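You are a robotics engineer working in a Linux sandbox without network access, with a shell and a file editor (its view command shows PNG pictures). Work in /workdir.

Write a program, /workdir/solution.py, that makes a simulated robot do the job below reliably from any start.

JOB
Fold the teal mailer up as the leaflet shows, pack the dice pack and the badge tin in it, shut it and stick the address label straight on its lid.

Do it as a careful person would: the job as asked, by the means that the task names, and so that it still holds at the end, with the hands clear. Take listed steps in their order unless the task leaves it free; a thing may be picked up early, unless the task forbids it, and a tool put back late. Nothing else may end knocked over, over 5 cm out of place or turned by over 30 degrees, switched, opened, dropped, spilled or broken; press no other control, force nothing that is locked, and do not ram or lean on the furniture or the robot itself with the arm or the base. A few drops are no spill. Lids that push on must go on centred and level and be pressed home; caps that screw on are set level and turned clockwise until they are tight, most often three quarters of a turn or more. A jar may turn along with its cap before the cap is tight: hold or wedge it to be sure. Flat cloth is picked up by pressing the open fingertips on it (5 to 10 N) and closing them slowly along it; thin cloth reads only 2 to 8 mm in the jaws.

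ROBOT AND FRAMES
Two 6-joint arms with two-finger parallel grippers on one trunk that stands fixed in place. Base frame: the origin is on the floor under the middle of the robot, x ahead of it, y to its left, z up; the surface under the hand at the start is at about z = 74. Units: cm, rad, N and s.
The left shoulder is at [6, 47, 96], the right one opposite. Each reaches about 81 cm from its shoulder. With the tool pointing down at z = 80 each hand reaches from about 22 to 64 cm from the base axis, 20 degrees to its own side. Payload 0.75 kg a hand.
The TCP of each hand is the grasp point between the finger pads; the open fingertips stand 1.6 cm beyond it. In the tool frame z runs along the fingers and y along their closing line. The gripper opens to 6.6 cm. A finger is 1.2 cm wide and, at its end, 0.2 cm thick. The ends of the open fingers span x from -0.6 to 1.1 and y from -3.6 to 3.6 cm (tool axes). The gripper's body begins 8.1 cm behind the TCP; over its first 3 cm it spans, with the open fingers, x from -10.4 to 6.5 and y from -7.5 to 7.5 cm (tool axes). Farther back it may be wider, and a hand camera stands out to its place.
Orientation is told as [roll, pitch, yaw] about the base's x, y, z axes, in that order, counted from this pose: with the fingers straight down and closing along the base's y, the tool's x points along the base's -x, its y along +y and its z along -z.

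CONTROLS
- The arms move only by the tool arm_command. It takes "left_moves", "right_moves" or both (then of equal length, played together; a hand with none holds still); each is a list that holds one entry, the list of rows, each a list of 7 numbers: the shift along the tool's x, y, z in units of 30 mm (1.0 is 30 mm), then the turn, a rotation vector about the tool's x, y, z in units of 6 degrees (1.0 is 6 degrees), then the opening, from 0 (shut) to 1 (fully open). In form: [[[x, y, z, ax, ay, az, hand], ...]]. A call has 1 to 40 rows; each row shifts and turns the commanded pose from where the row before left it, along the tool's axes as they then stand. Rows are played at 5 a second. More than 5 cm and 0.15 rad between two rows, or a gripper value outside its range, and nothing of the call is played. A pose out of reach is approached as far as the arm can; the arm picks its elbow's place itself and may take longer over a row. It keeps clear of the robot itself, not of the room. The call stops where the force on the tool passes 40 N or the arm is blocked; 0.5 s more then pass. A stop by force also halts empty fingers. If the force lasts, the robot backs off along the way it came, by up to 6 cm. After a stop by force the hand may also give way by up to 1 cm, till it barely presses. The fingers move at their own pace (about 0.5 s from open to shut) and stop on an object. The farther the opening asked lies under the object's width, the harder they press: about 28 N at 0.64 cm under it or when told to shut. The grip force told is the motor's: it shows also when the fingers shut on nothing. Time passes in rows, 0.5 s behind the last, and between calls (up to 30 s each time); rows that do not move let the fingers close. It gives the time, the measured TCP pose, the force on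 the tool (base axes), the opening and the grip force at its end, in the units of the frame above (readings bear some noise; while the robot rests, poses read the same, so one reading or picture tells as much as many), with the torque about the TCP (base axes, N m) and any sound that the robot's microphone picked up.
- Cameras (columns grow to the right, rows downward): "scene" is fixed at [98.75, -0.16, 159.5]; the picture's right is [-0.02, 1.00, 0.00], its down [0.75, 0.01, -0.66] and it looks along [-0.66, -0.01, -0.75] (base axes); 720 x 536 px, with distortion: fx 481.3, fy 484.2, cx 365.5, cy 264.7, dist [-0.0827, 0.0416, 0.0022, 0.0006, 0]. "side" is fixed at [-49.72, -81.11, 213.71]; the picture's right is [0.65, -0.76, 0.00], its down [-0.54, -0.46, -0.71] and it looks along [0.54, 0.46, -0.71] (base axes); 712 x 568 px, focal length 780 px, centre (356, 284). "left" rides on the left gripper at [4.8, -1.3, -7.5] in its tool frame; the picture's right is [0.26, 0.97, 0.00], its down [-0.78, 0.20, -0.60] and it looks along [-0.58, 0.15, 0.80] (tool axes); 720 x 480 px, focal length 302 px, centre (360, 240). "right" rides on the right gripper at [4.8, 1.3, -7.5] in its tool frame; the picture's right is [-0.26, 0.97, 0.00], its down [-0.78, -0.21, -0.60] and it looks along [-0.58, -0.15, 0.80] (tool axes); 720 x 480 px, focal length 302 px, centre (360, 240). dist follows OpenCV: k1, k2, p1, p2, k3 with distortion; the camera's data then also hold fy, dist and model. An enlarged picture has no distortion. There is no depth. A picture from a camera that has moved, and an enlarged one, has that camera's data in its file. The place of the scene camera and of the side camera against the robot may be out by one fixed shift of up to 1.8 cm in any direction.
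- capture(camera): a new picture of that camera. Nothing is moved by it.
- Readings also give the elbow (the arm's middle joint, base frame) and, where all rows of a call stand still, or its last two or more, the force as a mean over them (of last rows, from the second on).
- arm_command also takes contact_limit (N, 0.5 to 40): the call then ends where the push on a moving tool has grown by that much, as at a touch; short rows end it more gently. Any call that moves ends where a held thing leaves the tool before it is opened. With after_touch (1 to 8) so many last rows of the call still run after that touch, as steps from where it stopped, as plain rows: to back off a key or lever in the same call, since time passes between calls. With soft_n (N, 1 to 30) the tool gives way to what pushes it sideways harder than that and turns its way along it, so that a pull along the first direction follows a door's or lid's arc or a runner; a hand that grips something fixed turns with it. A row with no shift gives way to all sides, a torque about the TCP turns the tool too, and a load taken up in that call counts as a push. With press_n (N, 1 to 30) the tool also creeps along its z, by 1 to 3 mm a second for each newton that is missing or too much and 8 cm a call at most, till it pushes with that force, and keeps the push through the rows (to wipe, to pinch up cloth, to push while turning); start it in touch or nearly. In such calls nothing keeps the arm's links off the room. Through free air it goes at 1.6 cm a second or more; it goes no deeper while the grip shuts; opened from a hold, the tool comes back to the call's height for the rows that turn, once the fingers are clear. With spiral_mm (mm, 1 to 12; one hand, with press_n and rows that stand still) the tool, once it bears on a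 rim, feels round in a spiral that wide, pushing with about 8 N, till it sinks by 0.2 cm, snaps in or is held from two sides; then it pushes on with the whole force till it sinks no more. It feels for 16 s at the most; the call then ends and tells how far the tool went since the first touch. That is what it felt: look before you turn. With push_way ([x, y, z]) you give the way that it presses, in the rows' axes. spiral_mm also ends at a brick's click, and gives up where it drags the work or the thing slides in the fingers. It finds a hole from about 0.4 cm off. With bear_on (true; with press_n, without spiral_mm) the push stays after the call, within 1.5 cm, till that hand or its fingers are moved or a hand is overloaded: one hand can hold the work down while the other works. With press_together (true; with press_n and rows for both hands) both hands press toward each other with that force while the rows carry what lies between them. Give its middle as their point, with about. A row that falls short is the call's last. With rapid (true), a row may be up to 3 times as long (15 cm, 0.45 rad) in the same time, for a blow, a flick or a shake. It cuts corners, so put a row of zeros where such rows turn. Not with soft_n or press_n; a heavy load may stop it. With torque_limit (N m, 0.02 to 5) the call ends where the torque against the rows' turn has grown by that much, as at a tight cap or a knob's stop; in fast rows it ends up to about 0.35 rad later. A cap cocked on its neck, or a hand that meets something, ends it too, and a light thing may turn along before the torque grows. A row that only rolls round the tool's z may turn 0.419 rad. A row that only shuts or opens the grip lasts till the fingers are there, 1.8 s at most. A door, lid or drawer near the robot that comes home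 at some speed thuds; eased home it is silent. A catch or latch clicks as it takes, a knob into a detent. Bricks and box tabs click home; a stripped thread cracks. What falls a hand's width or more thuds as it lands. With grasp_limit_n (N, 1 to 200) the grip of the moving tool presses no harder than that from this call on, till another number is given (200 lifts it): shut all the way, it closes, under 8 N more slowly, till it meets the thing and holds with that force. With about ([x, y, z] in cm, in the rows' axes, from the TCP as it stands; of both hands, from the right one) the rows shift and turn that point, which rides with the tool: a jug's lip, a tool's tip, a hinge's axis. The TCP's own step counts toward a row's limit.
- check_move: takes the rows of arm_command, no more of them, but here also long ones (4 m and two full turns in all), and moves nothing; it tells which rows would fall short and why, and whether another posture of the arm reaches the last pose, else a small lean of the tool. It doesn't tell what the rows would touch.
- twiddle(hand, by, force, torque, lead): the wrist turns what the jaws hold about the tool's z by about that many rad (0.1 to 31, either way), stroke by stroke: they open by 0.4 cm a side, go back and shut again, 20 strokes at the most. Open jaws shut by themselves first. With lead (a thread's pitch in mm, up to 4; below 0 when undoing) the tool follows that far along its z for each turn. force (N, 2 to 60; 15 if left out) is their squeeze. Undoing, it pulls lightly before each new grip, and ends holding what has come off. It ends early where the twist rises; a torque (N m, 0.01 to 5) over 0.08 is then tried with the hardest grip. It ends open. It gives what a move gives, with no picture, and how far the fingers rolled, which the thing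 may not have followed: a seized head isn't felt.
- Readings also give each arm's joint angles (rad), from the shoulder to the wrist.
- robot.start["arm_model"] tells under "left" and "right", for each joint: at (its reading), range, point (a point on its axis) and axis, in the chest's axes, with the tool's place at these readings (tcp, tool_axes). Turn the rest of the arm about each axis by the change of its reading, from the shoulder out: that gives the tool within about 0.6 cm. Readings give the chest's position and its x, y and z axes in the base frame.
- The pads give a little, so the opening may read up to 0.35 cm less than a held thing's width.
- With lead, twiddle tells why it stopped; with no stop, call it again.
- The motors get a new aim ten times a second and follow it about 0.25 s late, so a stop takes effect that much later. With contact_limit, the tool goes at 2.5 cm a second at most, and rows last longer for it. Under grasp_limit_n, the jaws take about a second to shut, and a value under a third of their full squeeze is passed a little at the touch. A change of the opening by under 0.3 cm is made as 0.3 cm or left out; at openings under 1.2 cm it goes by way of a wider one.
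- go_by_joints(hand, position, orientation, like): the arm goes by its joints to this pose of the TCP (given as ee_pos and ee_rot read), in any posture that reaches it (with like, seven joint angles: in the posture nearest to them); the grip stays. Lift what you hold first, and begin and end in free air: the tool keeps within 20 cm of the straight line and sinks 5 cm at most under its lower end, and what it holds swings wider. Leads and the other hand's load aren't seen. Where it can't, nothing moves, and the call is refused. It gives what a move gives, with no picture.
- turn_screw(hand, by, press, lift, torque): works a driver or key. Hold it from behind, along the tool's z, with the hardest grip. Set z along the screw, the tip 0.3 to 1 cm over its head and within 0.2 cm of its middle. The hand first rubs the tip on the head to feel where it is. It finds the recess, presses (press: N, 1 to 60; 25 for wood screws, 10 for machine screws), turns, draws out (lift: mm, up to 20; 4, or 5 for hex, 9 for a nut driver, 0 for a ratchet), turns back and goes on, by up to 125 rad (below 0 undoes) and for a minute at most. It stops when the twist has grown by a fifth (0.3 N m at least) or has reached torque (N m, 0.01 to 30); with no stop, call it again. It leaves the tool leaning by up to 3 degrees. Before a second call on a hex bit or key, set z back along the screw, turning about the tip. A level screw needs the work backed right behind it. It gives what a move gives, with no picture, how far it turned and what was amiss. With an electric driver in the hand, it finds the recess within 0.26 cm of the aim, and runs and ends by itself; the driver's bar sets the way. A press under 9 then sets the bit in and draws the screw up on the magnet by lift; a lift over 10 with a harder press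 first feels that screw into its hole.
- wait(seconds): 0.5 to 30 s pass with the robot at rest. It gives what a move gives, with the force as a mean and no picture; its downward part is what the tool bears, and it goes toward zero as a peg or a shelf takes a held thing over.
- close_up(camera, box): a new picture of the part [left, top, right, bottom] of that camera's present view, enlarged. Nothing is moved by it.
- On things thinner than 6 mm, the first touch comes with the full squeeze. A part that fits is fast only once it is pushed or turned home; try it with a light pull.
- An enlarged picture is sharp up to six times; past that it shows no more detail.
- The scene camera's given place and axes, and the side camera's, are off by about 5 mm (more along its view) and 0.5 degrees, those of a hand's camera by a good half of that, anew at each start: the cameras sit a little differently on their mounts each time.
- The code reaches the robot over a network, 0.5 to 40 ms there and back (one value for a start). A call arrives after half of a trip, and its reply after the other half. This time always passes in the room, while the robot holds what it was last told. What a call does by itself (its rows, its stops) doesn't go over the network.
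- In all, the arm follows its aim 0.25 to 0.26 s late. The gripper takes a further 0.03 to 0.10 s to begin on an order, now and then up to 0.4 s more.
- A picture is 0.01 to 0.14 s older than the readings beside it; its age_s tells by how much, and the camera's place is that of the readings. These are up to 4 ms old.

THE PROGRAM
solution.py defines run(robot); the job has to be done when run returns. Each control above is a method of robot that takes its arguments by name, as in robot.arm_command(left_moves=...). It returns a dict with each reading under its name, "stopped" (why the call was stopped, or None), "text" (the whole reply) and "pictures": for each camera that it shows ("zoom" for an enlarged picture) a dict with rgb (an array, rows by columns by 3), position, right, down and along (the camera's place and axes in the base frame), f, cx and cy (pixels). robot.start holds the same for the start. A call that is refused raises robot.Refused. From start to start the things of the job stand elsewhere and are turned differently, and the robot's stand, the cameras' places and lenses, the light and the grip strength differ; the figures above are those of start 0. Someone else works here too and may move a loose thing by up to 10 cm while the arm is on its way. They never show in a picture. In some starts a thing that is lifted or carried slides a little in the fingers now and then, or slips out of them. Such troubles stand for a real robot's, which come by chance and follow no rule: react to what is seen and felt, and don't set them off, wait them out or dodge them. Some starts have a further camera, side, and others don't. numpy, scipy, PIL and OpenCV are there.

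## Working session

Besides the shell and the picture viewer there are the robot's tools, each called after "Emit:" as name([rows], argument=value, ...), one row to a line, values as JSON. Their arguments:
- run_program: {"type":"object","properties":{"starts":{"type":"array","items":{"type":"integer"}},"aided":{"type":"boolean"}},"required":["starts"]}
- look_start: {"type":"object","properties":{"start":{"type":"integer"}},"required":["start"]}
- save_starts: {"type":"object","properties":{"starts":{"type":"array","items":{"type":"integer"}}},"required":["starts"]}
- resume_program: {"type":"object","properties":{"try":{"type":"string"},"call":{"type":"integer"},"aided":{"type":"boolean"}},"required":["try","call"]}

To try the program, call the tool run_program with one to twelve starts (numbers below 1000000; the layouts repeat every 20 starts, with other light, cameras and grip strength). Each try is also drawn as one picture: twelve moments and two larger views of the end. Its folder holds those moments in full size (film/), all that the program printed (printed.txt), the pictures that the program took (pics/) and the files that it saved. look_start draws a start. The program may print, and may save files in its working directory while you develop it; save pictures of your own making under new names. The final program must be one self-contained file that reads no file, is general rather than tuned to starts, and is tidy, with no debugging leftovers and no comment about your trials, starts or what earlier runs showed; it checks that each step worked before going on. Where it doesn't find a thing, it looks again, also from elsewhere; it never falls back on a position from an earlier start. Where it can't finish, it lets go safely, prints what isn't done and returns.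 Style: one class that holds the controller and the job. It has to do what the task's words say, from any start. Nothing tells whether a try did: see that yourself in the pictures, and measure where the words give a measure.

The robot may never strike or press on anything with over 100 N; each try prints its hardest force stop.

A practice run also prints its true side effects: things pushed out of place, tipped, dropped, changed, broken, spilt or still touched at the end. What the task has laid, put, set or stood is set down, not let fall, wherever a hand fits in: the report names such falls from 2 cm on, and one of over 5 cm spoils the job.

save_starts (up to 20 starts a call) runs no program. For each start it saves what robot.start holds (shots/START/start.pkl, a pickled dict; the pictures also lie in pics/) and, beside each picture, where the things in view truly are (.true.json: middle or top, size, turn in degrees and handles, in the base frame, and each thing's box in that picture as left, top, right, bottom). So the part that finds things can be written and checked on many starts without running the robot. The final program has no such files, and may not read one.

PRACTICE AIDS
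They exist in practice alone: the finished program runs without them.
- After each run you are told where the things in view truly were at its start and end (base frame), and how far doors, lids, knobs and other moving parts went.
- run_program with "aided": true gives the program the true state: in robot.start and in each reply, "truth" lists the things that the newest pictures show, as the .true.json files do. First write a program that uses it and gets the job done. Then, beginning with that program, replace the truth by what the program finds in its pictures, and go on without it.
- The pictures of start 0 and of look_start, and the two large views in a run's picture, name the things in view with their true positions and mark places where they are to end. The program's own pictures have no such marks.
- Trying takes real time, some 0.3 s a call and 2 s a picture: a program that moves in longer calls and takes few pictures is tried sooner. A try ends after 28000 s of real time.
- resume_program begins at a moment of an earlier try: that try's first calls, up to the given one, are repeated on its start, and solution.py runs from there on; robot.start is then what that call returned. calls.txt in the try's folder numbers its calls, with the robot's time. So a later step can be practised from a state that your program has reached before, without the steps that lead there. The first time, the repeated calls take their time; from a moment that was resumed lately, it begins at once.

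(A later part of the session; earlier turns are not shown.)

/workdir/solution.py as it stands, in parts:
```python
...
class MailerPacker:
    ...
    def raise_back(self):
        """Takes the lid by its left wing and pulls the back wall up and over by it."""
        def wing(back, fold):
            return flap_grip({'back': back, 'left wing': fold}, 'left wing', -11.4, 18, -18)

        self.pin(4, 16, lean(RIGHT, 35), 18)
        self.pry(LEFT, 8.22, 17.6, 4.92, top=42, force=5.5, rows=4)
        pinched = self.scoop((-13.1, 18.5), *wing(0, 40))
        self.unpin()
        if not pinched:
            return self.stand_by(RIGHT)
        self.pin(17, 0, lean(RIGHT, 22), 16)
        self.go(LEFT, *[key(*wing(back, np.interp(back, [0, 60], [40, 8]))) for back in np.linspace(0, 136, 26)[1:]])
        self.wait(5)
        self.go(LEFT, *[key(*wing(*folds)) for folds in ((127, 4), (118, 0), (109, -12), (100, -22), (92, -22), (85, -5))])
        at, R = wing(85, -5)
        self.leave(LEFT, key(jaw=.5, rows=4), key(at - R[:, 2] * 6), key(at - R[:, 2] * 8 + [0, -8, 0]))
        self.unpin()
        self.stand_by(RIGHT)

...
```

```bash
cd /workdir && sed -n 346,661p src/d_job.py
```

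```text
        self.swing({LEFT: key(above + [-12, -7, 1], hand(45), 1)})
        self.go(LEFT, key(above + [0, -5, 1]), key(above, hand(back + 4), finger=near), key(rows=2),
                *[key(faces(lid, tuck, 3)[1], hand(back - less), jaw, 4, -force * UP) for lid, tuck, less, jaw, force in
                  zip(lids, tucks, (0, 3, 8, 12), (1, 1, .95, .75), (0, 2, 3, 3))], key(rows=2))
        self.go(LEFT, *[astride(lid, 128, 3.2) for lid in np.linspace(lids[-1] + 5, 62, 9)], astride(67, 122, 2.9), key(rows=2))
        self.go(LEFT, *[key(faces(lid, 90, 2.6)[0], hand(back), None, 6, -force * UP, -near) for lid, back, force in
                        ((73, 25, 1), (79, 12, 1), (85, 0, 2), (90, -8, 3), (92, -10, 6))])
        self.wait(6)
        self.leave(LEFT, key(faces(88, 90, 2.6)[0]), key((-4, -4, 14)))
        self.leave(RIGHT, key((13, 0, 11)))
        self.folds.update({'lid': 90, 'tuck': 90})

    def press_lid(self):
        """Presses a lid home whose tuck flap is in already."""
        self.swing({LEFT: key((-6, -3, 15), lean(LEFT, 12), .8)})
        self.go(LEFT, key((0, -2.5, 10)), key((0, -2.5, 6), push=-7 * UP, rows=14))
        self.wait(4)
        self.leave(LEFT, key((0, -2.5, 7), rows=2), key((-4, -4, 14)))
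        self.folds.update({'lid': 90, 'tuck': 90})

    # The loose things

    def look_over(self, side, name, spot, height):
        """Looks for a thing from above a spot on the table."""
        floor = FEEDER_TOP if name == LABEL else 0
        heading = np.arctan2(spot[1] - SHOULDERS[side][1], spot[0] - SHOULDERS[side][0])
        at, Q = self.in_box((*spot[:2], heading))
        self.swing({side: key(at + Q @ vec(-height * .4, 0, floor + height), Q @ ry(-10) @ DOWN, 1)})
        return self.find_thing(self.look(side), name, floor)

    def seek(self, side, name):
        """Looks for a thing where it was last seen, then from one spot after another, and closes in on it."""
        spots = [(self.places[name], 13)] if name in self.places else []
        for spot, height in spots + [(spot, 22) for spot in SEARCH[side]]:
            for _ in range(3):
                try:
                    met, place = self.look_over(side, name, spot, height)
                except RuntimeError:
                    break
                if met < .35:
                    break
                if met > .65 and height < 20 and np.linalg.norm(place[:2] - spot[:2]) < 4:
                    self.places[name] = place
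                    return place
                spot, height = place, 13
        raise RuntimeError(f'the {name} is not to be seen')

    def room(self, side, poses):
        """How much room the joints, and the hand before the robot's own platform, have in (tip, tool axes) poses."""
        least = .6
        for at, R in poses:
            try:
                q = self.solve(side, at - R @ TIP, R)
            except RuntimeError:
                return -np.inf
            tcp, R = self.true_pose(side, q, self.cal[side])
            x, _, z = (tcp + HAND_CORNERS @ R.T).T
            gap = np.maximum(x - PLATFORM[0], z - PLATFORM[1]).min()
            least = min(least, (q - Q_LOW).min(), (Q_HIGH - q).min(), (q[2] - .5) * 2, q[4] - .1, gap / 4)
        return least

    def grasp_for(self, name, place):
        """The left hand's axes for taking a thing: across its width, with the fingers clear of its neighbour."""
        at, Q = self.in_box(place)
        others = [self.in_box(spot)[0] for other, spot in self.places.items() if other not in (name, LABEL)]
        choices = []
        for angle in (90, 270) if name == DICE else range(0, 360, 20):
            about = (Q if name == DICE else np.eye(3)) @ rz(angle)
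            crowded = sum(max(0, 5 - np.linalg.norm(at + about[:, 0] * x - other)) for other in others for x in (-3.6, 3.6))
            for aside, back in ((0, 14), (0, 24), (0, 4), (8, 14), (-8, 14)):
                R = about @ lean(LEFT, aside, back, 180)
                room = self.room(LEFT, [(at + shift, R) for shift in (UP * .75, UP * 5, UP * 5 - R[:, 2] * 7)])
                choices.append((room - crowded - .02 * abs(aside) - .01 * abs(back - 14) + .05 * about[0, 0], R))
        return at + UP * .75, max(choices, key=lambda choice: choice[0])[1]

    def pick(self, name):
        """Takes a thing off the table, after a last look from right above it."""
        place = self.seek(LEFT, name)
        for _ in range(4):
            at, R = self.grasp_for(name, place)
            self.swing({LEFT: key(at - R[:, 2] * 7 + UP * 4, R, 1)})
            self.go(LEFT, key(at - R[:, 2] * 7))
            met, seen = self.find_thing(self.look(LEFT), name, 0)
            if met > .6 and np.linalg.norm(seen[:2] - place[:2]) < 1.2 and (name == TIN or abs(np.sin(seen[2] - place[2])) < .15):
                break
            self.go(LEFT, key(at + UP * 11))
            place = seen if met > .6 else self.seek(LEFT, name)
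        else:
            raise RuntimeError(f'the {name} does not lie still')
        at = self.in_box(seen)[0] + UP * .75
        self.go(LEFT, key(at - R[:, 2] * 2.5), key(at, rows=4), key(rows=2), key(jaw=0, rows=4), key(rows=2))
        if self.width(LEFT) > 1.3:
            self.go(LEFT, key(at + UP * 4.5, rows=3))
        if self.width(LEFT) < 1.3:
            raise RuntimeError(f'the {name} was missed')

    def put(self, at, back_off):
        """Sets the held thing down and lets go."""
        self.go(LEFT, key(at + UP * 2), key(at, rows=4), key(rows=2))
        held = self.width(LEFT)
        self.go(LEFT, key(jaw=min(1, (held + 1.1) / SPAN), rows=3), key(rows=3), key(at + back_off))
        if held < 1.3:
            raise RuntimeError('it slipped out of the fingers')

    def make_room(self):
        """Moves a thing aside that lies where the left side wall is to be worked."""
        def in_the_way(name):
            return 27 < self.places[name][0] < 54 and self.places[name][1] < 30.5

        def move_aside(name):
            self.pick(name)
            other = self.places[TIN if name == DICE else DICE]
            spot = max(((36, 38), (48, 38)), key=lambda spot: np.linalg.norm(other[:2] - spot))
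            at = self.in_box((*spot, 0))[0] + UP * .8
            self.swing({LEFT: key(at + UP * 4.5, self.squared() @ lean(LEFT, 0, 0, 90))})
            self.put(at, UP * 10)
            self.places[name] = vec(*spot, 0)
            self.seek(LEFT, name)
            self.stand_by(LEFT)

        for name in (DICE, TIN):
            self.seek(LEFT, name)
        self.stand_by(LEFT)
        for name in (DICE, TIN):
            self.insist(lambda: move_aside(name), lambda: not in_the_way(name))

    def is_packed(self, name):
        return name in self.places and (np.abs(self.in_box(self.places[name])[0][:2]) < (7, 4.2)).all()

    def look_inside(self, name):
        self.go(LEFT, key((0, -2, 11), jaw=1))
        met, place = self.find_thing(self.look(LEFT), name, CARD)
        if met > .4 and abs(self.in_box(place)[0][0]) < 7:
            self.places[name] = place
        self.go(LEFT, key((-18, -6, 14)))
        self.stand_by(LEFT)

    def pack(self, name, x):
        R = lean(LEFT, 0, 14, 180)
        try:
            self.pick(name)
        except RuntimeError:
            self.withdraw()
            self.swing({LEFT: key((-18, -6, 14), R, 1)})
            return self.look_inside(name)
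        self.swing({LEFT: key((-26, -1, 5.3), R)})
        self.go(LEFT, key((-15, -2, 5.3)), key((-13, -2, 8.5)), key((x, -1.5, 8.5)), key((x, -.5, 6)))
        self.put(vec(x, -.5, 1.1), vec(0, -1.5, 8))
        self.look_inside(name)

    def peel_label(self):
        """The right hand pinches the label's free corner and lifts it off the feeder; returns its bearing on the label."""
        place = self.seek(RIGHT, LABEL)
        middle, Q = self.in_box((*place[:2], SQUARE + (place[2] - SQUARE + np.pi / 2) % np.pi - np.pi / 2))
        corner = middle + Q @ LABEL_CORNER + UP * FEEDER_TOP

        def ease(choice):
            bearing, by = choice
            R, landing = Q @ rz(-bearing) @ lean(RIGHT, by), rz(-bearing) @ lean(RIGHT, 79)
            poses = [(corner + shift, R) for shift in (0, UP * 8, UP * 8 - R[:, 2] * 5)]
            poses += [(LABEL_SPOT + LABEL_CORNER + shift, landing) for shift in (UP, UP * 6, vec(12, -2, 10))]
            return min(self.room(RIGHT, poses), .3) - .004 * abs(bearing - 18) - .015 * (72 - by)

        bearing, by = max(((bearing, by) for bearing in range(-6, 25, 3) for by in (72, 66)), key=ease)
        R = Q @ rz(-bearing) @ lean(RIGHT, by)
        way = unit(R[:, 2] * [1, 1, 0])
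        self.swing({RIGHT: key(corner - way * 5 + UP * 10, R, .4)})
        self.go(RIGHT, key(corner - way * 3), key(corner, rows=5), key(rows=3), key(jaw=0, rows=4), key(rows=4))
        self.go(RIGHT, *[key(corner + Q @ vec(0, y, z), rows=6) for y, z in ((0, 1), (0, 2.5), (.5, 5), (0, 8))])
        return bearing

    def lay_label(self, bearing):
        """Lands the label far corner first; the left hand presses it while the right one slips out."""
        def hand(by):
            return rz(-bearing) @ lean(RIGHT, by)

        def landing(height):
            slack = 9.2 - np.sqrt(9.2 ** 2 - min(height, 3.3) ** 2)
            return corner + unit([-6.9, 6.1, 0]) * slack + UP * height

        corner, R = LABEL_SPOT + LABEL_CORNER, lean(LEFT, 25)
        self.swing({RIGHT: key(corner + [12, -2, 10], hand(76))})
        self.go(RIGHT, key(landing(6), hand(80)), key(rows=3))
        self.go(RIGHT, *[key(landing(height), rows=6) for height in (3.5, 2.5, 1.6)], key(landing(1), hand(78), rows=6))
        self.swing({LEFT: key(LABEL_SPOT + [-8, 0, 7], R, 0, finger=lower(R))})
        self.go(LEFT, key(LABEL_SPOT + [-2, 1.5, 4]), key(LABEL_SPOT + [-2, 1.5, 1], rows=2),
                key(LABEL_SPOT + [-2, 1.5, 0], push=-3 * UP, rows=4), key(LABEL_SPOT + [0, -.3, 0], rows=4))
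        self.go(RIGHT, key(jaw=.15, rows=3, finger=lower(hand(78))), key(rows=3))
        self.go(RIGHT, key(self.goal(RIGHT)[0] + rz(-bearing) @ [3, 0, 0], rows=6), key(corner + [10, -3, 6]))
        self.stand_by(RIGHT)
        self.go(LEFT, key(push=0, rows=2), key(LABEL_SPOT + [-1, 0, 4]))

    def see_label(self):
        """Where the label lies on the lid."""
        self.go(LEFT, key(LABEL_SPOT + [-1, -3, 10], lean(LEFT, 6, 3), 1, finger=0))
        met, place = self.find_thing(self.look(LEFT), LABEL, LID_TOP)
        if met < .6:
            raise RuntimeError('the label is not on the lid')
        middle, Q = self.in_box(place)
        return middle + UP * LID_TOP, Q * [np.sign(Q[0, 0]), np.sign(Q[0, 0]), 1]

    def stick_label(self):
        self.lay_label(self.peel_label())
        middle, Q = self.see_label()
        dabs = []
        for spread in (1.4, 3.8, 6.2):
            for y in (0, 1.4, 2.8, -1.4, -2.8):
                at = middle + Q[:, 1] * y
                dabs += [key(at + UP * .8, Q @ lean(LEFT, 0, 8), spread / SPAN, 2), key(at, push=-4 * UP, rows=3),
                         key(at + UP * .8, push=0, rows=2)]
        self.go(LEFT, key(middle + UP * 3), *dabs, key(middle + UP * 4))
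        middle, Q = self.see_label()
        self.stand_by(LEFT)
        if np.linalg.norm(middle - LABEL_SPOT) > 1.5 or abs(Q[1, 0]) > .1:
            raise RuntimeError('the label sits askew')

    # The job

    def find_mailer(self):
        self.park()
        self.box = self.search_card([self.look(side) for side in HANDS])
        self.insist(lambda: self.calibrate(FIRST_LOOKS), lambda: self.sightings)

    def square_up(self):
        self.lay(FOR_LID, lambda: self.drag(FOR_LID, 11.5, 2.5))
        self.insist(lambda: self.calibrate(SECOND_LOOKS), lambda: len(self.sightings) > 1)

    def fold_back(self):
        self.insist(self.raise_back, lambda: self.folds['back'] > 50, {'back': (0, 110), 'left wing': (-20, 40)}, tries=6)
        self.lay(FOR_BACK, lambda: self.drag(FOR_BACK, 16, -2.5))
        self.insist(self.set_back, lambda: self.folds['back'] > 87,
                    {'back': (50, 110), 'left back ear': (-60, 10), 'right back ear': (-60, 10)})

    def fold_front(self):
        self.lay(FOR_FRONT, lambda: self.drag(FOR_FRONT, 16, -2.5))
        self.insist(self.raise_front, lambda: self.folds['front'] > 10, {'front': (0, 40), 'left front ear': (0, 40)}, tries=6)
        self.insist(self.set_front, lambda: self.folds['front'] > 85,
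                    {'front': (0, 110), 'left front ear': (-60, 20), 'right front ear': (-60, 20)})

    def fold_ears_in(self, side):
        ears = {f'{HANDS[side]} {wall} ear': (-70, 110) for wall in ('front', 'back')}
        if side == RIGHT:
            self.insist(lambda: self.carry(FOR_RIGHT), lambda: np.linalg.norm(self.box[:2] - FOR_RIGHT) < 2)
        self.insist(lambda: self.fold_ears(side), lambda: all(self.folds[ear] > 75 for ear in ears), ears)

    def fold_side(self, side):
        outer, top, inner = (f'{HANDS[side]} {name}' for name in ('outer wall', 'wall top', 'inner wall'))
        self.insist(lambda: self.pry_side(side), lambda: self.folds[outer] > 7, {outer: (0, 40)}, tries=6)
        self.insist(lambda: self.raise_side(side), lambda: self.folds[outer] > 35, {outer: (0, 80)})
        if side == RIGHT:
            self.insist(lambda: self.carry(FOR_REST), lambda: np.linalg.norm(self.box[:2] - FOR_REST) < 2)
        self.insist(lambda: self.crease_side(side), lambda: self.folds[top] + self.folds[inner] > 25,
                    {top: (0, 70), outer: (30, 70)})

    def lock_side(self, side):
        outer, top, inner = (f'{HANDS[side]} {name}' for name in ('outer wall', 'wall top', 'inner wall'))
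        self.clicked = False
        self.insist(lambda: self.roll_side(side), lambda: self.clicked and self.folds[outer] > 82,
                    {outer: (38, 94), top: (30, 94), inner: (2, 110)})
        self.locked |= {name for name in NAMES if name.startswith(HANDS[side]) and 'wing' not in name}
        self.folds.update(dict.fromkeys(self.locked, 90))
        self.unpinch(-side)

    def pack_things(self):
        for name, x in ((TIN, 3.3), (DICE, -3.3)):
            self.insist(lambda: self.pack(name, x), lambda: self.is_packed(name), tries=6)

    def fold_wings(self):
        self.outlook = HIGH_OUTLOOK
        for side in HANDS:
            name = HANDS[side] + ' wing'
            self.insist(lambda: self.fold_wing(side), lambda: self.folds[name] > 87, {name: (0, 110), 'lid': (-10, 18)})

    def shut(self):
        def next_step():
            if self.folds['tuck'] < 25:
                return self.crease_tuck()
            return self.shut_lid() if self.folds['lid'] < 68 else self.press_lid()

        self.insist(next_step, lambda: self.folds['lid'] > 81, {'lid': (-10, 94), 'tuck': (-20, 110)}, tries=8)

    def stages(self):
        return [('finding the mailer', self.find_mailer),
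                ('making room', self.make_room),
                ('laying the mailer square', self.square_up),
                ('folding the back wall', self.fold_back),
                ('folding the front wall', self.fold_front),
                ('folding the left ears', lambda: self.fold_ears_in(LEFT)),
                ('raising the left wall', lambda: self.fold_side(LEFT)),
                ('locking the left wall', lambda: self.lock_side(LEFT)),
                ('folding the right ears', lambda: self.fold_ears_in(RIGHT)),
                ('raising the right wall', lambda: self.fold_side(RIGHT)),
                ('locking the right wall', lambda: self.lock_side(RIGHT)),
                ('packing', self.pack_things),
                ('folding the wings', self.fold_wings),
                ('shutting the lid', self.shut),
                ('sticking the label on', self.stick_label)]

    def run(self):
        stages = self.stages()
        for i, (_, stage) in enumerate(stages):
            try:
                stage()
            except RuntimeError as trouble:
                print(f"Not done: {', '.join(name for name, _ in stages[i:])} ({trouble}).")
                break
        else:
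            print('The mailer is folded, packed, shut and labelled.')
        try:
            self.withdraw()
        except RuntimeError as trouble:
            print(f'The hands are not parked ({trouble}).')


def run(robot):
    MailerPacker(robot).run()
```

```bash
cd /workdir && cat dev/mk && cat dev/hook.py && cat dev/dr.py && cat dev/s && cat dev/l && nproc
```

```text
#!/usr/bin/env python3
# mk final | mk [first last [run]]  (run: resume from that run's mark of stage first)
import sys,glob,pickle,base64
src=''.join(open(f).read() for f in sorted(glob.glob('/workdir/src/*.py')))
import os
a=sys.argv[1:]; peek=[int(x) if x.isdigit() else x for x in os.environ.get('PEEK','').split(',') if x]
if a!=['final']:
    first,last=(int(a[0]),int(a[1])) if a else (0,99); st=''
    if len(a)>2:
        d=glob.glob(f'/workdir/runs/{a[2]}*')[0]; m=pickle.load(open(d+'/rec.pkl','rb'))['marks'][a[3] if len(a)>3 else first]; st=base64.b64encode(pickle.dumps(m)).decode(); print(d.split('/')[-1],'call',m['n'])
    src+=open('/workdir/dev/hook.py').read()+f'\nSTATE={st!r}\nFIRST,LAST,VERBOSE={first},{last},0\nPEEK={peek!r}\n'
open('/workdir/solution.py','w').write(src); compile(src,'solution.py','exec')


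# ---- development wrapper (never in the final build)
import base64, copy, pickle, time, traceback, inspect
LOG = open('log.txt', 'w')
def log(*a):
    LOG.write(' '.join(str(np.round(x, 1).tolist()) if isinstance(x, (np.ndarray, float, list)) else str(x) for x in a).replace(',', '').replace('-0.0', '0') + '\n'); LOG.flush()
print = lambda *a: log('PRINT', *[str(x)[:90] for x in a])
def short(n): return ''.join(w[0] for w in {'front': 'front wall', 'back': 'back wall', 'tuck': 'tuck flap'}.get(n, n.replace(' wing', ' lid wing')).split())
AB = {short(n): n for n in NAMES[1:]}
KEEP = ('outlook', 'locked', 'box', 'folds', 'places', 'clicked', 'cal', 'sense', 'finger', 'sent', 'aim', 'push', 'jaw', 'gauge', 'T', 'TF', 'shown')
class Dev(MailerPacker):
    n = 0; gauge = None; fmax = 0
    def __init__(s, robot):
        s.T = {}; s.TF = {}; s.shown = {}; s.rec = []; s.marks = {}; s.pics = 0; s.t0 = time.process_time()
        super().__init__(robot)
        if STATE:
            s.__dict__.update(pickle.loads(base64.b64decode(STATE))); s.sightings = [1, 2]
    def state(s): return copy.deepcopy({k: getattr(s, k) for k in KEEP} | {'n': s.n})
    def where(s): return '<'.join([f.function for f in inspect.stack(0) if f.function not in ('call', 'play', 'move', 'go', '<lambda>', 'insist', 'send', '<module>', 'where', 'wrapped', 'run')][:3])
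    def call(s, name, **a):
        r = super().call(name, **a); s.n += 1
        for t in r.get('truth', []):
            s.T[t['name']] = t
            if 'now' in t: s.TF[AB.get(''.join(w[0] for w in t['name'][12:].split()), t['name'])] = t['now']
        if 'click' in r['text']: log(s.n, 'CLICK', s.where())
        elif 'heard' in r['text']: log(s.n, [l for l in r['text'].split('\n') if 'heard' in l], s.where())
        if r['stopped']: log(s.n, 'STOP', r['stopped'][11:75], s.where())
        s.rec.append(dict(n=s.n, name=name, where=s.where(), t=s.reading['clock'], w=[s.width(k) for k in HANDS], F=[s.reading[h + '_ft_force'] for h in HANDS.values()], tip=[s.tip(k) for k in HANDS], goal=[s.goal(k)[0] for k in HANDS]))
        return r
    def play(s, steps):
        names = {f.function for f in inspect.stack(0)}
        if not PEEK or PEEK[0] not in names or names & {'swing', 'leave', 'press_strip', 'pin', 'steady'}: return super().play(steps)
        n = PEEK[1]
        for i in range(0, max(map(len, steps.values())), n):
            part = {k: p[i:i + n] for k, p in steps.items() if p[i:i + n]}; old = dict(s.TF); super().play(part); m = s.n
            for cam in PEEK[2:]: s.call('capture', camera=cam)
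            log(m, *[x for k in part for x in ('LR'[k > 0], s.tip(k), s.tip(k) - s.goal(k)[0], '%.2f' % s.width(k), vec(*s.reading[HANDS[k] + '_ft_force']).round().astype(int))], *['%s=%.0f' % (short(k), v) for k, v in s.TF.items() if abs(v - old.get(k, 0)) > 1.5])
    def true_box(s):
        m = s.T.get('teal mailer')
        return None if m is None else vec(*m['centre'][:2], np.radians(m['yaw']))
    def look(s, side):
        v = super().look(side)
        s.rec[-1].update(locked=set(s.locked), side=side, q=v['q'], cal=copy.deepcopy(s.cal), box=s.box.copy(), folds=dict(s.folds), TF=dict(s.TF), T=copy.deepcopy({k: t for k, t in s.T.items() if 'now' not in t}), gauge=s.gauge)
        return v
    def fit_arms(s, sightings):
        g = super().fit_arms(sightings); b = s.true_box()
        if b is not None: s.gauge = s.box - b
        log(s.n, 'cal agree %.2f' % g, 'edges', [int(v['edges'][4].sum()) for v in sightings[-1][1]], 'box', s.box * [1, 1, 57.3], 'gauge', None if b is None else s.gauge * [1, 1, 57.3])
        if VERBOSE:
            for k in HANDS: log('   ', np.degrees(s.cal[k][:6]), s.cal[k][6:12] * 10, np.degrees(s.cal[k][12:]))
        return g
    def fit_card(s, views, *a):
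        r = super().fit_card(views, *a); s.quality = (int(r[2].sum()), int(100 * r[2].sum() / max(1, len(r[2]))), int(100 * s.outline_error(views, r[0], r[1]))); return r
    def survey(s, scan=None):
        try: super().survey(scan)
        finally:
            s.marks['s%d' % s.n] = s.state()
            s.rec[-1].update(scan=scan, after=(s.box.copy(), dict(s.folds))); b = s.true_box()
            out = []
            for k, v in s.folds.items():
                t = s.TF.get(k, np.nan if b is None else 0); old = s.shown.get(k, (0, 0))
                if k in (scan or {}) or abs(v - old[0]) > 5 or abs(t - old[1]) > 5: out.append('%s %.0f/%.0f' % (short(k), v, t)); s.shown[k] = (v, t)
            log(s.n, s.rec[-3]['where'].split('<')[-1][:12] if len(s.rec) > 2 else '', s.box * [1, 1, 57.3] if b is None or s.gauge is None else (s.box - b - s.gauge) * [1, 1, 57.3], *s.quality, '|', *out)
    def find_thing(s, view, name, floor):
        met, p = super().find_thing(view, name, floor); t = s.T.get(name); s.rec[-1].update(thing=name, floor=floor)
        e = '' if p is None else p * [1, 1, 57.3] if t is None or s.gauge is None else vec(*(p[:2] - t['centre'][:2] - s.gauge[:2]), 0 if name == TIN else (np.degrees(p[2]) - t['yaw'] + 90) % 180 - 90)
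        log(s.n, ' ', name.split()[-1], 'met %.2f' % met, e); return met, p
    def see_label(s):
        m, Q = super().see_label(); log(s.n, 'label off', m - LABEL_SPOT, float(np.degrees(Q[1, 0]))); return m, Q
    def stages(s):
        def wrap(i, name, f):
            def wrapped():
                s.marks[i] = s.state(); log(f'== {i} {name} @{s.n} t={s.reading["clock"]:.0f} cpu={time.process_time() - s.t0:.0f}')
                f()
            return name, wrapped
        return [wrap(i, *st) for i, st in enumerate(super().stages())][FIRST:LAST + 1]
    def withdraw(s):
        s.marks.setdefault('w%d' % s.n, s.state()); s.marks.setdefault(LAST + 1, s.state()); super().withdraw()
def run(robot):
    d = Dev(robot)
    try: d.run()
    except Exception: log('EXC', traceback.format_exc()[-700:])
    finally:
        log('END', d.n, 't', d.reading['clock']); pickle.dump(dict(rec=d.rec, marks=d.marks), open('rec.pkl', 'wb'))
# dry run of the final program with perfect perception: joint limits and clearances.  dr.py layout|all [lim] [first last]
import sys,glob,json,inspect
from scipy.spatial import cKDTree
SRC=''.join(open(f).read() for f in sorted(glob.glob('/workdir/src/*.py'))); exec(SRC); SRC=SRC.split('\n')
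LIM=float(sys.argv[2]) if len(sys.argv)>2 else .5
def _box(x,y,z,d=.8):
    g=np.stack(np.meshgrid(*[np.linspace(a,b,max(2,int(abs(b-a)/d)+1)) for a,b in(x,y,z)],indexing='ij'),-1); m=np.ones(g.shape[:3],bool); m[1:-1,1:-1,1:-1]=0; return g[m]
FING=np.vstack([_box((-.18-.33*e,.8+.22*e),(.06*e,.25+.3*e),(1.6-d,1.6-d),.8) for d in np.arange(1.2,9.7,.6) for e in[min(d,6.7)]])
BODY={s:dict(rail=_box((-1.8,1.8),(-7.5,7.5),(-10.8,-8.1)),body=_box((-3,3),(-3,3),(-23,-10.8),1.5),cam=_box((2,6.5),(1.28*s-1.5,1.28*s+1.5),(-10.5,-7.4)),big=np.vstack([_box((-10.4,-6),(-2.3,2.3),(-13,-8.1)),_box((-6,-2),(-2,2),(-14,-11))])) for s in HANDS}
def pts(s,g): F=FING+[0,g*3.3,0]; return dict(fing=np.vstack([F,F*[1,-1,1]]),**BODY[s])
from scipy.ndimage import distance_transform_edt
DT=[distance_transform_edt(CHART!=i).astype(np.float32)/20 for i in range(len(NAMES))]
def short(n): return ''.join(w[0] for w in n.split()) if ' ' in n else n
BUSY=dict(raise_back='left wing,lid,tuck,back,left back ear,right back ear,right wing',set_back='left wing,lid,tuck,back,right wing',raise_front='front,left front ear',set_front='front',fold_ear='ear',take_side='wall',pry_side='wall',raise_side='wall',crease_side='wall',roll_side='wall',carry='',fold_wing='wing',crease_tuck='tuck',shut_lid='lid,tuck,wing')
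AFTER=dict(set_back={'back':89},raise_back={'back':70},raise_front={'front':18,'left front ear':20})
class R_:
    Refused=KeyError
    start={h+k:v for h in HANDS.values() for k,v in(('_ee_pos',[30,0,100]),('_ee_rot',[0,0,0]),('_width',6.),('_joint angles',[0]*7))}
class Dry(MailerPacker):
    def call(s,name,**k): return dict(stopped=None,text='')
    def joints(s,side): return s.aim.get(side,np.zeros(6))
    def width(s,side):
        st=[f.function for f in inspect.stack(0)]
        return 4. if 'pick' in st or 'put' in st else .5
    def park(s):
        for side in HANDS: s.aim[side]=arm_joints(side,vec(32,-26*side,101),DOWN); s.push[side]=np.zeros(3); s.jaw[side]=1
    def withdraw(s): pass
    def look(s,side): return None
    def search_card(s,v): return s.L['teal mailer'].copy()
    def free_edges(s,v,p): return [0,0,0,0,np.ones(99)]
    def look(s,side): return {}
    def fit_arms(s,si): s.box=s.box if len(si)>1 else s.L['teal mailer'].copy(); return 1
    def survey(s,scan=None): pass
    def squash(s,end,x,r): s.go(LEFT,key(on_wall(end,x,158,r)[0]))
    def find_thing(s,v,name,floor):
        st=[f.function for f in inspect.stack(0)]
        if 'look_inside' in st: return 1,s.box.copy()
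        if 'see_label' in st: return 1,s.box+[*(box_frame(s.box)[1]@LABEL_SPOT)[:2],0]
        return 1,s.places.get(name,s.L[name]).copy()
    def insist(s,step,done,scan=None,tries=4):
        if done(): return
        if 'tuck' in (scan or {}): step()
        step(); n=getattr(step,'__name__',''); s.folds.update(AFTER.get(n,{})); s.clicked=True
        for k,v in (scan or {}).items():
            if 'outer' in k and v==(0,40): s.folds[k]=12
        if not done(): print('NOT DONE',n,scan)
    def play(s,steps):
        st=[f for f in inspect.stack(0) if f.function not in('play','move','go','swing','<lambda>','<dictcomp>','<listcomp>')]; names=[f.function for f in st]
        busy=[BUSY[n] for n in names if n in BUSY]; busy=busy[0].split(',') if busy and 'stand_by' not in names and 'pin' not in names and 'steady' not in names else []
        o,B=box_frame(s.box); turns,shifts=panel_frames(s.folds); n=max(map(len,steps.values())); best={}
        def note(k,v,i):
            if v<best.get(k,(LIM,))[0]: best[k]=(round(float(v),1),i)
        fo,FB=box_frame(s.L[LABEL])
        for i in list(range(0,n,2))+[n-1]:
            W={}
            for side in HANDS:
                q,g=steps[side][min(i,len(steps[side])-1)][:2] if side in steps else (s.aim[side],s.jaw[side]); p,R=s.tool(side,q); W[side]={k:P@R.T+p for k,P in pts(side,g).items()}
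                if side not in steps: continue
                h=HANDS[side][0]
                for k,P in W[side].items():
                    m=.4 if k=='fing' else 0
                    note(f'{h}.{k}/table',P[:,2].min()+m,i); X=P@B.T+o
                    note(f'{h}.{k}/platform',np.hypot(np.maximum(X[:,0]-18,0),np.maximum(X[:,2]-83.3,0)).min(),i)
                    note(f'{h}.{k}/leaflet',np.hypot(np.maximum(60.5+.25*(X[:,2]-74)-X[:,0],0),np.maximum(abs(X[:,1]+7)-20,0)).min(),i)
                    note(f'{h}.{k}/feeder',np.linalg.norm(np.maximum(abs((X-fo)@FB-[0,4.8,3.75])-[6,5.9,3.75],0),axis=1).min(),i)
                    if not {'pick','put','pack','move_aside'}&set(names):
                        for t in(DICE,TIN):
                            c=s.places.get(t,s.L[t]); note(f'{h}.{k}/{t[:4]}',np.hypot(np.maximum(np.linalg.norm(X[:,:2]-c[:2],axis=1)-3,0),np.maximum(P[:,2]-1.8,0)).min(),i)
                    if 'carry' in names or 'drag' in names and 'way_to' in SRC[st[0].lineno-1]: continue
                    for j,nm in enumerate(NAMES):
                        if k=='fing' and ('pinch' in names or 'unpinch' in names) or any(b and b in nm for b in busy) or abs(turns[j][2,2])>.99 and shifts[j][2]<.2: continue
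                        Q=(P-shifts[j])@turns[j]; c=np.clip(np.round((Q[:,:2]+30)*20),0,1199).astype(int); note(f'{h}.{k}/{short(nm)}',np.hypot(DT[j][c[:,1],c[:,0]],Q[:,2]-.15).min()-.15+m,i)
            T=cKDTree(np.vstack(list(W[LEFT].values()))); note('hands',T.query(np.vstack(list(W[RIGHT].values())),distance_upper_bound=3)[0].min()-.4,i)
        out=[f'{k}={v}@{i}' for k,(v,i) in best.items()]
        for side,p in steps.items():
            Q=np.array([x[0] for x in p]); h=HANDS[side][0]; room=np.minimum(Q-Q_LOW,Q_HIGH-Q).min(0)
            out+=[f'{h}q{j}room={room[j]:.2f}' for j in range(6) if room[j]<.12]+[f'{h}sing={Q[:,4].min():.2f}']*int(Q[:,4].min()<.28)+[f'{h}elbow={Q[:,2].min():.2f}']*int(Q[:,2].min()<.55)
            d=abs(np.diff(np.vstack([s.aim[side],Q]),axis=0)).max(); out+=[f'{h}jump={d:.2f}']*int(d>.35)
            s.lead(side,p)
        s.rows+=n+3; out=[o for o in out if not o.startswith(tuple(IGNORE))]
        line=f"{'<'.join(names[:2])}:{st[0].lineno}"
        if out and (line,tuple(o.split('=')[0] for o in out)) not in SEEN: SEEN.add((line,tuple(o.split('=')[0] for o in out))); print(s.layout,line,n,*out)
SEEN=set(); IGNORE=['l.fing/front','r.fing/front','l.fing/lfe','r.fing/rfe','l.big/lid','r.big/lid','l.big/lw','r.big/rw','l.big/tuck','r.big/tuck']*(len(sys.argv)>4)
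def layout(i):
    T={t['name']:t for f in glob.glob(f'/workdir/shots/{i}/pics/*.true.json') for j in[json.load(open(f))] for t in (j if isinstance(j,list) else j['things'])}
    return {n:vec(*T[n]['centre'][:2],np.radians(T[n]['yaw'])) for n in('teal mailer',DICE,TIN,LABEL)}
for i in (range(20) if sys.argv[1]=='all' else map(int,sys.argv[1].split(','))):
    d=Dry(R_()); d.L=layout(i); d.layout=i; d.rows=0; chosen=list(map(int,sys.argv[3].split(','))) if len(sys.argv)>3 else range(99); real=d.play
    for j,(name,f) in enumerate(d.stages()):
        d.play=real if j in chosen else (lambda steps:[d.lead(k,p[-1:]) for k,p in steps.items()])
        try: f()
        except RuntimeError as e: print(i,'FAIL',name,e,[f.function for f in inspect.trace(0)][1:6]); break
print('rows',d.rows)
#!/usr/bin/env python3
# s first [last] : one line per run + troubles
import sys,glob,re
a=int(sys.argv[1]); b=int(sys.argv[2]) if len(sys.argv)>2 else 9999
for d in sorted(glob.glob('/workdir/runs/*')):
    n=int(d.split('/')[-1].split('_')[0])
    if not a<=n<=b: continue
    try: L=open(d+'/log.txt').read().split('\n')
    except OSError: print(d,'no log'); continue
    st=None; cnt={}; tr=[]
    for l in L:
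        if l.startswith('== '): st=l.split()[1]; cnt[st]=0
        elif '|' in l and st: cnt[st]+=1
        if ('STOP' in l and 'held thing' not in l) or l.startswith('EXC') or 'Error' in l or 'heard' in l or (l.startswith('PRINT') and 'arm stopped' not in l and 'is folded' not in l): tr.append(f'[{st}] '+re.sub(r'the force on the tool passed its limit at|\(the r.*? |PRINT |Trying again: ','',l)[-110:])
    print(d.split('/')[-1],'OK' if any('is folded' in l for l in L) else 'FAIL',' '.join(f'{k}:{v}' for k,v in cnt.items()),L[-2],[l for l in L if 'label off' in l][-1:])
    for t in tr: print('     ',t)
#!/bin/bash
# l [run [firststage [laststage]]]
if [ -z "$1" ] || [ "$1" = . ]; then d=$(ls -d /workdir/runs/* | tail -1); else d=$(ls -d /workdir/runs/$1*); fi
echo $d; awk -v a=${2:-0} -v b=${3:-${2:-99}} '/^== /{s=$2} s>=a && s<=b' $d/log.txt | cut -c1-220; grep -A30 Traceback $d/printed.txt | tail -8
2
```

```bash
cd /workdir && dev/s 63 && dev/l 063_start2 && python3 dev/dr.py 2 .8 3 x
```

```text
063_start0 FAIL 0:1 1:0 2:3 3:3 4:3 5:1 6:3 7:1 8:2 9:4 10:1 11:2 12:2 13:8 END 407 t 1090.9 []
      [13] the left hand cannot reach [-2.4  7.2 24.2]
      [13] the left hand cannot reach [-2.4  7.1 24.4]
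      [13] the left hand cannot reach [-2.4  7.3 24.4]
      [13] the left hand cannot reach [-2.4  7.  24.4]
      [13] the left hand cannot reach [-2.4  7.1 24.4]
      [13] the left hand cannot reach [-2.4  7.2 24.4]
      [13] the left hand cannot reach [-2.4  6.8 24.5]
      [13] Not done: shutting the lid sticking the label on (the card does not stay as it should).
063_start1 FAIL 0:1 1:1 2:5 3:6 END 170 t 394.6 []
      [3] Not done: folding the back wall folding the front wall folding the left ears raising th
063_start2 FAIL 0:1 1:0 2:3 3:6 END 137 t 337.6 []
      [3] Not done: folding the back wall folding the front wall folding the left ears raising th
063_start3 OK 0:1 1:0 2:2 3:3 4:3 5:1 6:3 7:1 8:2 9:4 10:1 11:2 12:2 13:2 14:0 END 351 t 1009.6 ['346 label off [0.8 -0.5 0.0] 0.5']
063_start4 FAIL 0:1 1:0 2:2 3:6 END 132 t 331.6 []
      [3] Not done: folding the back wall folding the front wall folding the left ears raising th
063_start5 FAIL 0:1 1:0 2:3 3:3 4:4 END 145 t 315.4 []
      [4] Not done: folding the front wall folding the left ears raising the left wall locking th
/workdir/runs/063_start2
== 0 finding the mailer @0 t=0 cpu=0
19 cal agree 0.91 edges [153 155 120 123 114 116 81 80 156 153] box [25.3 1.8 -91.9] gauge [-0.5 0.0 0.1]
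22 calibrate [-0.3 -0.2 -0.2] 330 85 4 |
== 1 making room @22 t=49 cpu=19
24   pack met 0.57 [0.2 0.1 -3.8]
26   pack met 0.98 [0.3 0 -0.3]
28   tin met 0.95 [0.2 0 0.0]
30   tin met 0.78 [0.1 0.0 0.0]
== 2 laying the mailer square @31 t=64 cpu=20
39 drag [0 -0.3 0.1] 422 86 5 |
48 drag [-0.1 0.1 0.2] 460 89 4 |
61 cal agree 0.90 edges [225 224 123 122 167 171 135 136] box [32.3 2.3 -90.6] gauge [-0.2 0.1 0.4]
64 calibrate [-0.1 0.0 0.1] 502 97 2 |
== 3 folding the back wall @64 t=132 cpu=39
83 raise_back [0.0 0.1 0.2] 368 95 3 | bw 65/64 llw 1/-2
91 drag [0 0.1 -0.6] 366 94 2 |
103 set_back [0.0 -0.1 -0.6] 348 94 2 | bw 47/47 lbe -1/0 rbe 1/0
113 set_back [0 0.0 -0.4] 378 93 2 | bw 47/48 lbe -1/0 rbe -19/0
123 set_back [0 0.0 -0.5] 390 93 3 | bw 48/48 lbe 0/0 rbe -21/0
133 set_back [0 0.0 -0.5] 371 94 1 | bw 47/48 lbe -2/0 rbe -1/0
PRINT Not done: folding the back wall folding the front wall folding the left ears raising th
END 137 t 337.6
2 raise_back<insist:911 36 l.rail/platform=0.0@35 l.body/platform=0.4@35 l.big/table=0.7@35
rows 460
```

```bash
cd /workdir && for i in 0 1 3 4 5; do dev/l 063_start$i 3 3; done
```

```text
/workdir/runs/063_start0
== 3 folding the back wall @64 t=132 cpu=37
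83 raise_back [0.0 0.1 -0.6] 368 95 2 | bw 67/64 llw -3/-1
91 drag [0.0 0.0 0] 368 96 2 |
105 set_back [0 0.0 -0.5] 441 91 3 | bw 98/96 lbe -42/-76 rbe -43/-38
/workdir/runs/063_start1
== 3 folding the back wall @96 t=189 cpu=37
115 raise_back [0 0.0 0.4] 352 89 4 | bw 64/64 llw -29/-0
123 drag [0 0 1.2] 368 90 4 |
136 set_back [0 0 1.1] 324 88 3 | bw 47/47 lbe -2/0 llw -35/-3 rbe -2/0
146 set_back [-0.1 0 1.1] 365 88 4 | bw 47/47 lbe -3/0 rbe -20/0
156 set_back [0 0.0 0.2] 363 90 4 | bw 47/48 lbe -2/0 llw -6/-3 rbe -19/0
166 set_back [-0.1 0.1 0.2] 361 89 4 | bw 46/48 lbe -3/0 rbe -19/0
PRINT Not done: folding the back wall folding the front wall folding the left ears raising th
END 170 t 394.6
/workdir/runs/063_start3
== 3 folding the back wall @55 t=117 cpu=34
74 raise_back [0.1 0 -0.2] 375 94 2 | bw 66/-0 llw -28/-0
82 drag [0 0 0.3] 372 95 2 |
96 set_back [0.1 0.0 -0.5] 465 92 5 | bw 98/96 lbe -41/-76 llw -3/-0 rbe -42/-38
/workdir/runs/063_start4
== 3 folding the back wall @58 t=124 cpu=39
77 raise_back [0.1 0.1 -0.2] 357 96 3 | bw 65/60 l 0/7 llw 0/-1
85 drag [-0.1 0.0 0.6] 373 96 2 | bw 59/60
98 set_back [0 -0.1 0.2] 338 95 1 | bw 49/45 lbe -4/0 rbe -1/0
108 set_back [0.0 0.0 0.3] 363 94 1 | bw 50/45 lbe -2/0 rbe -1/0
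118 set_back [0.1 0.0 0.1] 363 94 2 | bw 49/45 lbe -3/0 rbe -1/0
128 set_back [0 0 0.3] 357 93 1 | bw 50/45 lbe -4/0 rbe -0/0
PRINT Not done: folding the back wall folding the front wall folding the left ears raising th
END 132 t 331.6
/workdir/runs/063_start5
== 3 folding the back wall @64 t=137 cpu=38
83 raise_back [0.0 -0.1 0.2] 356 97 1 | bw 67/-0 llw -35/-0
92 drag [0.1 0 -0.3] 360 96 2 |
105 set_back [0.0 -0.1 0] 345 79 17 | bw 99/96 l 0/27 tf 0/-20 lbe -34/-61 llw -29/-0 rbe -34/-29
```

```bash
cd /workdir && python3 - <<'E'
import sys; sys.path.insert(0,'dev'); from sub import *
sub("np.linspace(0, 136, 26)","np.linspace(0, 130, 26)")
sub("((127, 4), (118, 0), (109, -12)","((124, 4), (117, 0), (109, -12)")
E
python3 dev/dr.py 2 .8 3 x; PEEK=raise_back,5,scene dev/mk 2 3 063_start2 && sed -i 's/^        self.insist(self.set_back, lambda: self.folds\[.back.\] > 87,/        0 and self.insist(self.set_back, lambda: self.folds["back"] > 87,/' solution.py && grep -n "0 and self" solution.py
```

```text
2 raise_back<insist:911 36 l.rail/platform=0.7@35
rows 460
063_start2 call 31
1394:        0 and self.insist(self.set_back, lambda: self.folds["back"] > 87,
```

Emit:
resume_program(try="063_start2", call=31, aided=true)

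```text
start 2: the program ran to its end; ended at 181 s after 84 calls; force stops 0; side effects: none; picture: runs/064_start2/film.png
truly, at the start (base frame, cm): teal mailer middle [25.8, 1.8, 74.1], turned -92.0 degrees; dice pack middle [52.6, 45.3, 74.9], turned 52.0 degrees; teal mailer inside top [26.2, 1.8, 74.3], turned -92.0 degrees; badge tin middle [37.6, 32.7, 74.8], turned 99.0 degrees; address label middle [46.3, -43.8, 81.5], turned -101.0 degrees; teal mailer right outer wall middle [25.3, -10.5, 74.1], turned to -0.0 degrees (shut 90.0, open 0.0); teal mailer right back ear middle [33.6, -9.9, 74.1], turned to 0.0 degrees (shut 90.0, open 0.0); teal mailer right wall top middle [25.2, -13.8, 74.1], turned to 0.0 degrees (shut 90.0, open 0.0); teal mailer back wall middle [34.1, 1.5, 74.1], turned to -0.0 degrees (shut 90.0, open 0.0); teal mailer right front ear middle [17.2, -9.3, 74.1], turned to -0.0 degrees (shut 90.0, open 0.0); teal mailer right inner wall middle [25.1, -17.0, 74.1], turned to 0.0 degrees (shut 90.0, open 0.0); teal mailer front wall middle [17.4, 2.1, 74.1], turned to -0.0 degrees (shut 90.0, open 0.0); teal mailer right lid wing middle [42.0, -9.1, 74.1], turned to 0.0 degrees (shut 90.0, open 0.0); teal mailer lid middle [42.3, 1.2, 74.1], turned to -0.0 degrees (shut 90.0, open 0.0); teal mailer left inner wall middle [26.4, 20.6, 74.1], turned to 0.0 degrees (shut 90.0, open 0.0); teal mailer left back ear middle [34.3, 12.9, 74.1], turned to 0.0 degrees (shut 90.0, open 0.0)
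truly, at the end (base frame, cm): teal mailer middle [35.4, 2.0, 74.2], turned -90.0 degrees; dice pack middle [52.6, 45.3, 74.9], turned 52.0 degrees; teal mailer inside top [35.8, 2.0, 74.3], turned -90.0 degrees; badge tin middle [37.6, 32.7, 74.8], turned 99.0 degrees; address label middle [46.3, -43.8, 81.5], turned -101.0 degrees; teal mailer left lid wing middle [45.6, 12.3, 84.3], turned to 2.9 degrees (shut 90.0, open 0.0); teal mailer left inner wall middle [35.5, 20.8, 74.2], turned to 0.9 degrees (shut 90.0, open 0.0); teal mailer right lid wing middle [45.5, -8.4, 84.3], turned to 0.4 degrees (shut 90.0, open 0.0); teal mailer left wall top middle [35.5, 17.6, 74.2], turned to -0.7 degrees (shut 90.0, open 0.0); teal mailer right inner wall middle [35.3, -16.8, 74.2], turned to 0.5 degrees (shut 90.0, open 0.0); teal mailer left back ear middle [42.1, 13.4, 76.7], turned to 0.1 degrees (shut 90.0, open 0.0); teal mailer left outer wall middle [35.5, 14.3, 74.2], turned to 0.1 degrees (shut 90.0, open 0.0); teal mailer right wall top middle [35.4, -13.6, 74.2], turned to -0.5 degrees (shut 90.0, open 0.0); teal mailer left front ear middle [27.3, 13.4, 74.2], turned to 0.1 degrees (shut 90.0, open 0.0); teal mailer right back ear middle [42.0, -9.4, 76.7], turned to 0.2 degrees (shut 90.0, open 0.0); teal mailer right outer wall middle [35.4, -10.3, 74.2], turned to 0.1 degrees (shut 90.0, open 0.0)
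truly, parts that move: teal mailer right outer wall turns from 90 (shut) to 0 (open) degrees: -0 at the start, -2.1 to 0.8 on the way, 0.1 at the end; teal mailer right back ear turns from 90 (shut) to 0 (open) degrees: 0 at the start, 0 to 0.2 on the way, 0.2 at the end; teal mailer right wall top turns from 90 (shut) to 0 (open) degrees: 0 at the start, -0.8 to 1.5 on the way, -0.5 at the end; teal mailer back wall turns from 90 (shut) to 0 (open) degrees: -0 at the start, -0.1 to 64.6 on the way, 64.6 at the end; teal mailer right front ear turns from 90 (shut) to 0 (open) degrees: -0 at the start, -0 to 0.9 on the way, 0.8 at the end; teal mailer right inner wall turns from 90 (shut) to 0 (open) degrees: 0 at the start, 0 to 2.2 on the way, 0.5 at the end; teal mailer front wall turns from 90 (shut) to 0 (open) degrees: -0 at the start, -0 to 0.3 on the way, 0.3 at the end; teal mailer right lid wing turns from 90 (shut) to 0 (open) degrees: 0 at the start, 0 to 0.4 on the way, 0.4 at the end
```

```bash
cd /workdir && dev/l 064
```

```text
/workdir/runs/064_start2
== 2 laying the mailer square @31 t=64 cpu=0
40 drag [0 -0.2 0.2] 476 94 4 |
== 3 folding the back wall @40 t=78 cpu=1
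44 L [-13.9 17.5 0] [-0.2 -0.1 0] 4.62 [-13 9 7]
46 L [-13.1 17.4 0.1] [0.1 -0.2 0.1] 4.73 [-11 17 12]
48 L [-12.3 17.4 2.7] [0.2 -0.2 0.1] 4.72 [-2 10 -3] llw=34
50 L [-14.6 17.9 5.2] [0.0 0.3 0.2] 4.60 [16 -10 -6] llw=20
53 L [-14.3 19.2 0.6] [0.2 0.1 0.2] 2.60 [-11 5 7]
55 L [-11.6 17.9 0.3] [0.2 -0.1 -0.1] 2.60 [19 -6 -11]
57 L [-10.8 18.0 1.7] [-0.1 0 -0.4] 2.12 [17 -6 -8] llw=35
59 L [-10.6 18.0 2.1] [0 0 -0.2] 0.18 [4 -1 3] llw=39
61 L [-10.6 18.0 2.1] [0 0 -0.2] 0.18 [3 0 3]
63 R [4.1 16.3 1.3] [0.1 0.3 0.5] 0.00 [12 11 -9]
65 R [4.0 16.2 8.7] [0.0 0.2 0.4] 0.00 [1 1 -8]
69 L [-10.7 17.3 4.6] [0.2 0.0 -0.1] 0.18 [16 -6 -10] bw=6 llw=31 l=6
71 L [-11.0 16.1 6.9] [0.1 0 0] 0.18 [16 -5 -10] bw=14 llw=24 l=12
73 L [-11.1 14.6 8.6] [0.1 0.1 -0.2] 0.18 [14 -5 -10] bw=25 llw=18
75 L [-11.3 13.0 10.2] [0.0 0.4 -0.2] 0.18 [12 -4 -11] bw=38 llw=12
77 L [-11.3 9.1 12.4] [0.0 0.4 0.0] 0.18 [11 -4 -10] llw=8 l=10
79 L [-11.3 3.5 12.7] [0.0 0.4 0.2] 0.18 [8 -4 -8] row=1 rwt=-1
81 L [-11.3 -2.1 10.6] [0.0 0.1 0.3] 0.18 [3 0 8]
83 L [-11.4 -3.0 9.9] [0.0 0.1 0.4] 0.18 [2 0 8]
86 L [-11.4 0.4 11.9] [0 0 0.2] 0.18 [-2 5 -5] llw=-4
88 L [-11.2 4.3 12.8] [0 0 0.0] 0.18 [-9 5 6] llw=-22 l=5
90 L [-11.3 6.8 12.7] [0 0.2 0] 0.18 [10 -2 -8] llw=-10
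92 L [-11.4 6.9 12.5] [0 0.1 -0.2] 0.18 [10 -2 -8] llw=-5
96 R [16.9 -0.1 1.4] [-0.1 -0.1 0.0] 0.00 [5 5 -9]
98 R [17.1 0.1 8.2] [0.1 0.1 -0.2] 0.00 [-1 0 -8]
102 raise_back [0.0 -0.1 0.4] 347 90 2 | bw 67/38 llw -3/3
111 drag [0 0 -0.3] 369 93 3 |
PRINT The mailer is folded packed shut and labelled.
END 115 t 181.3
```

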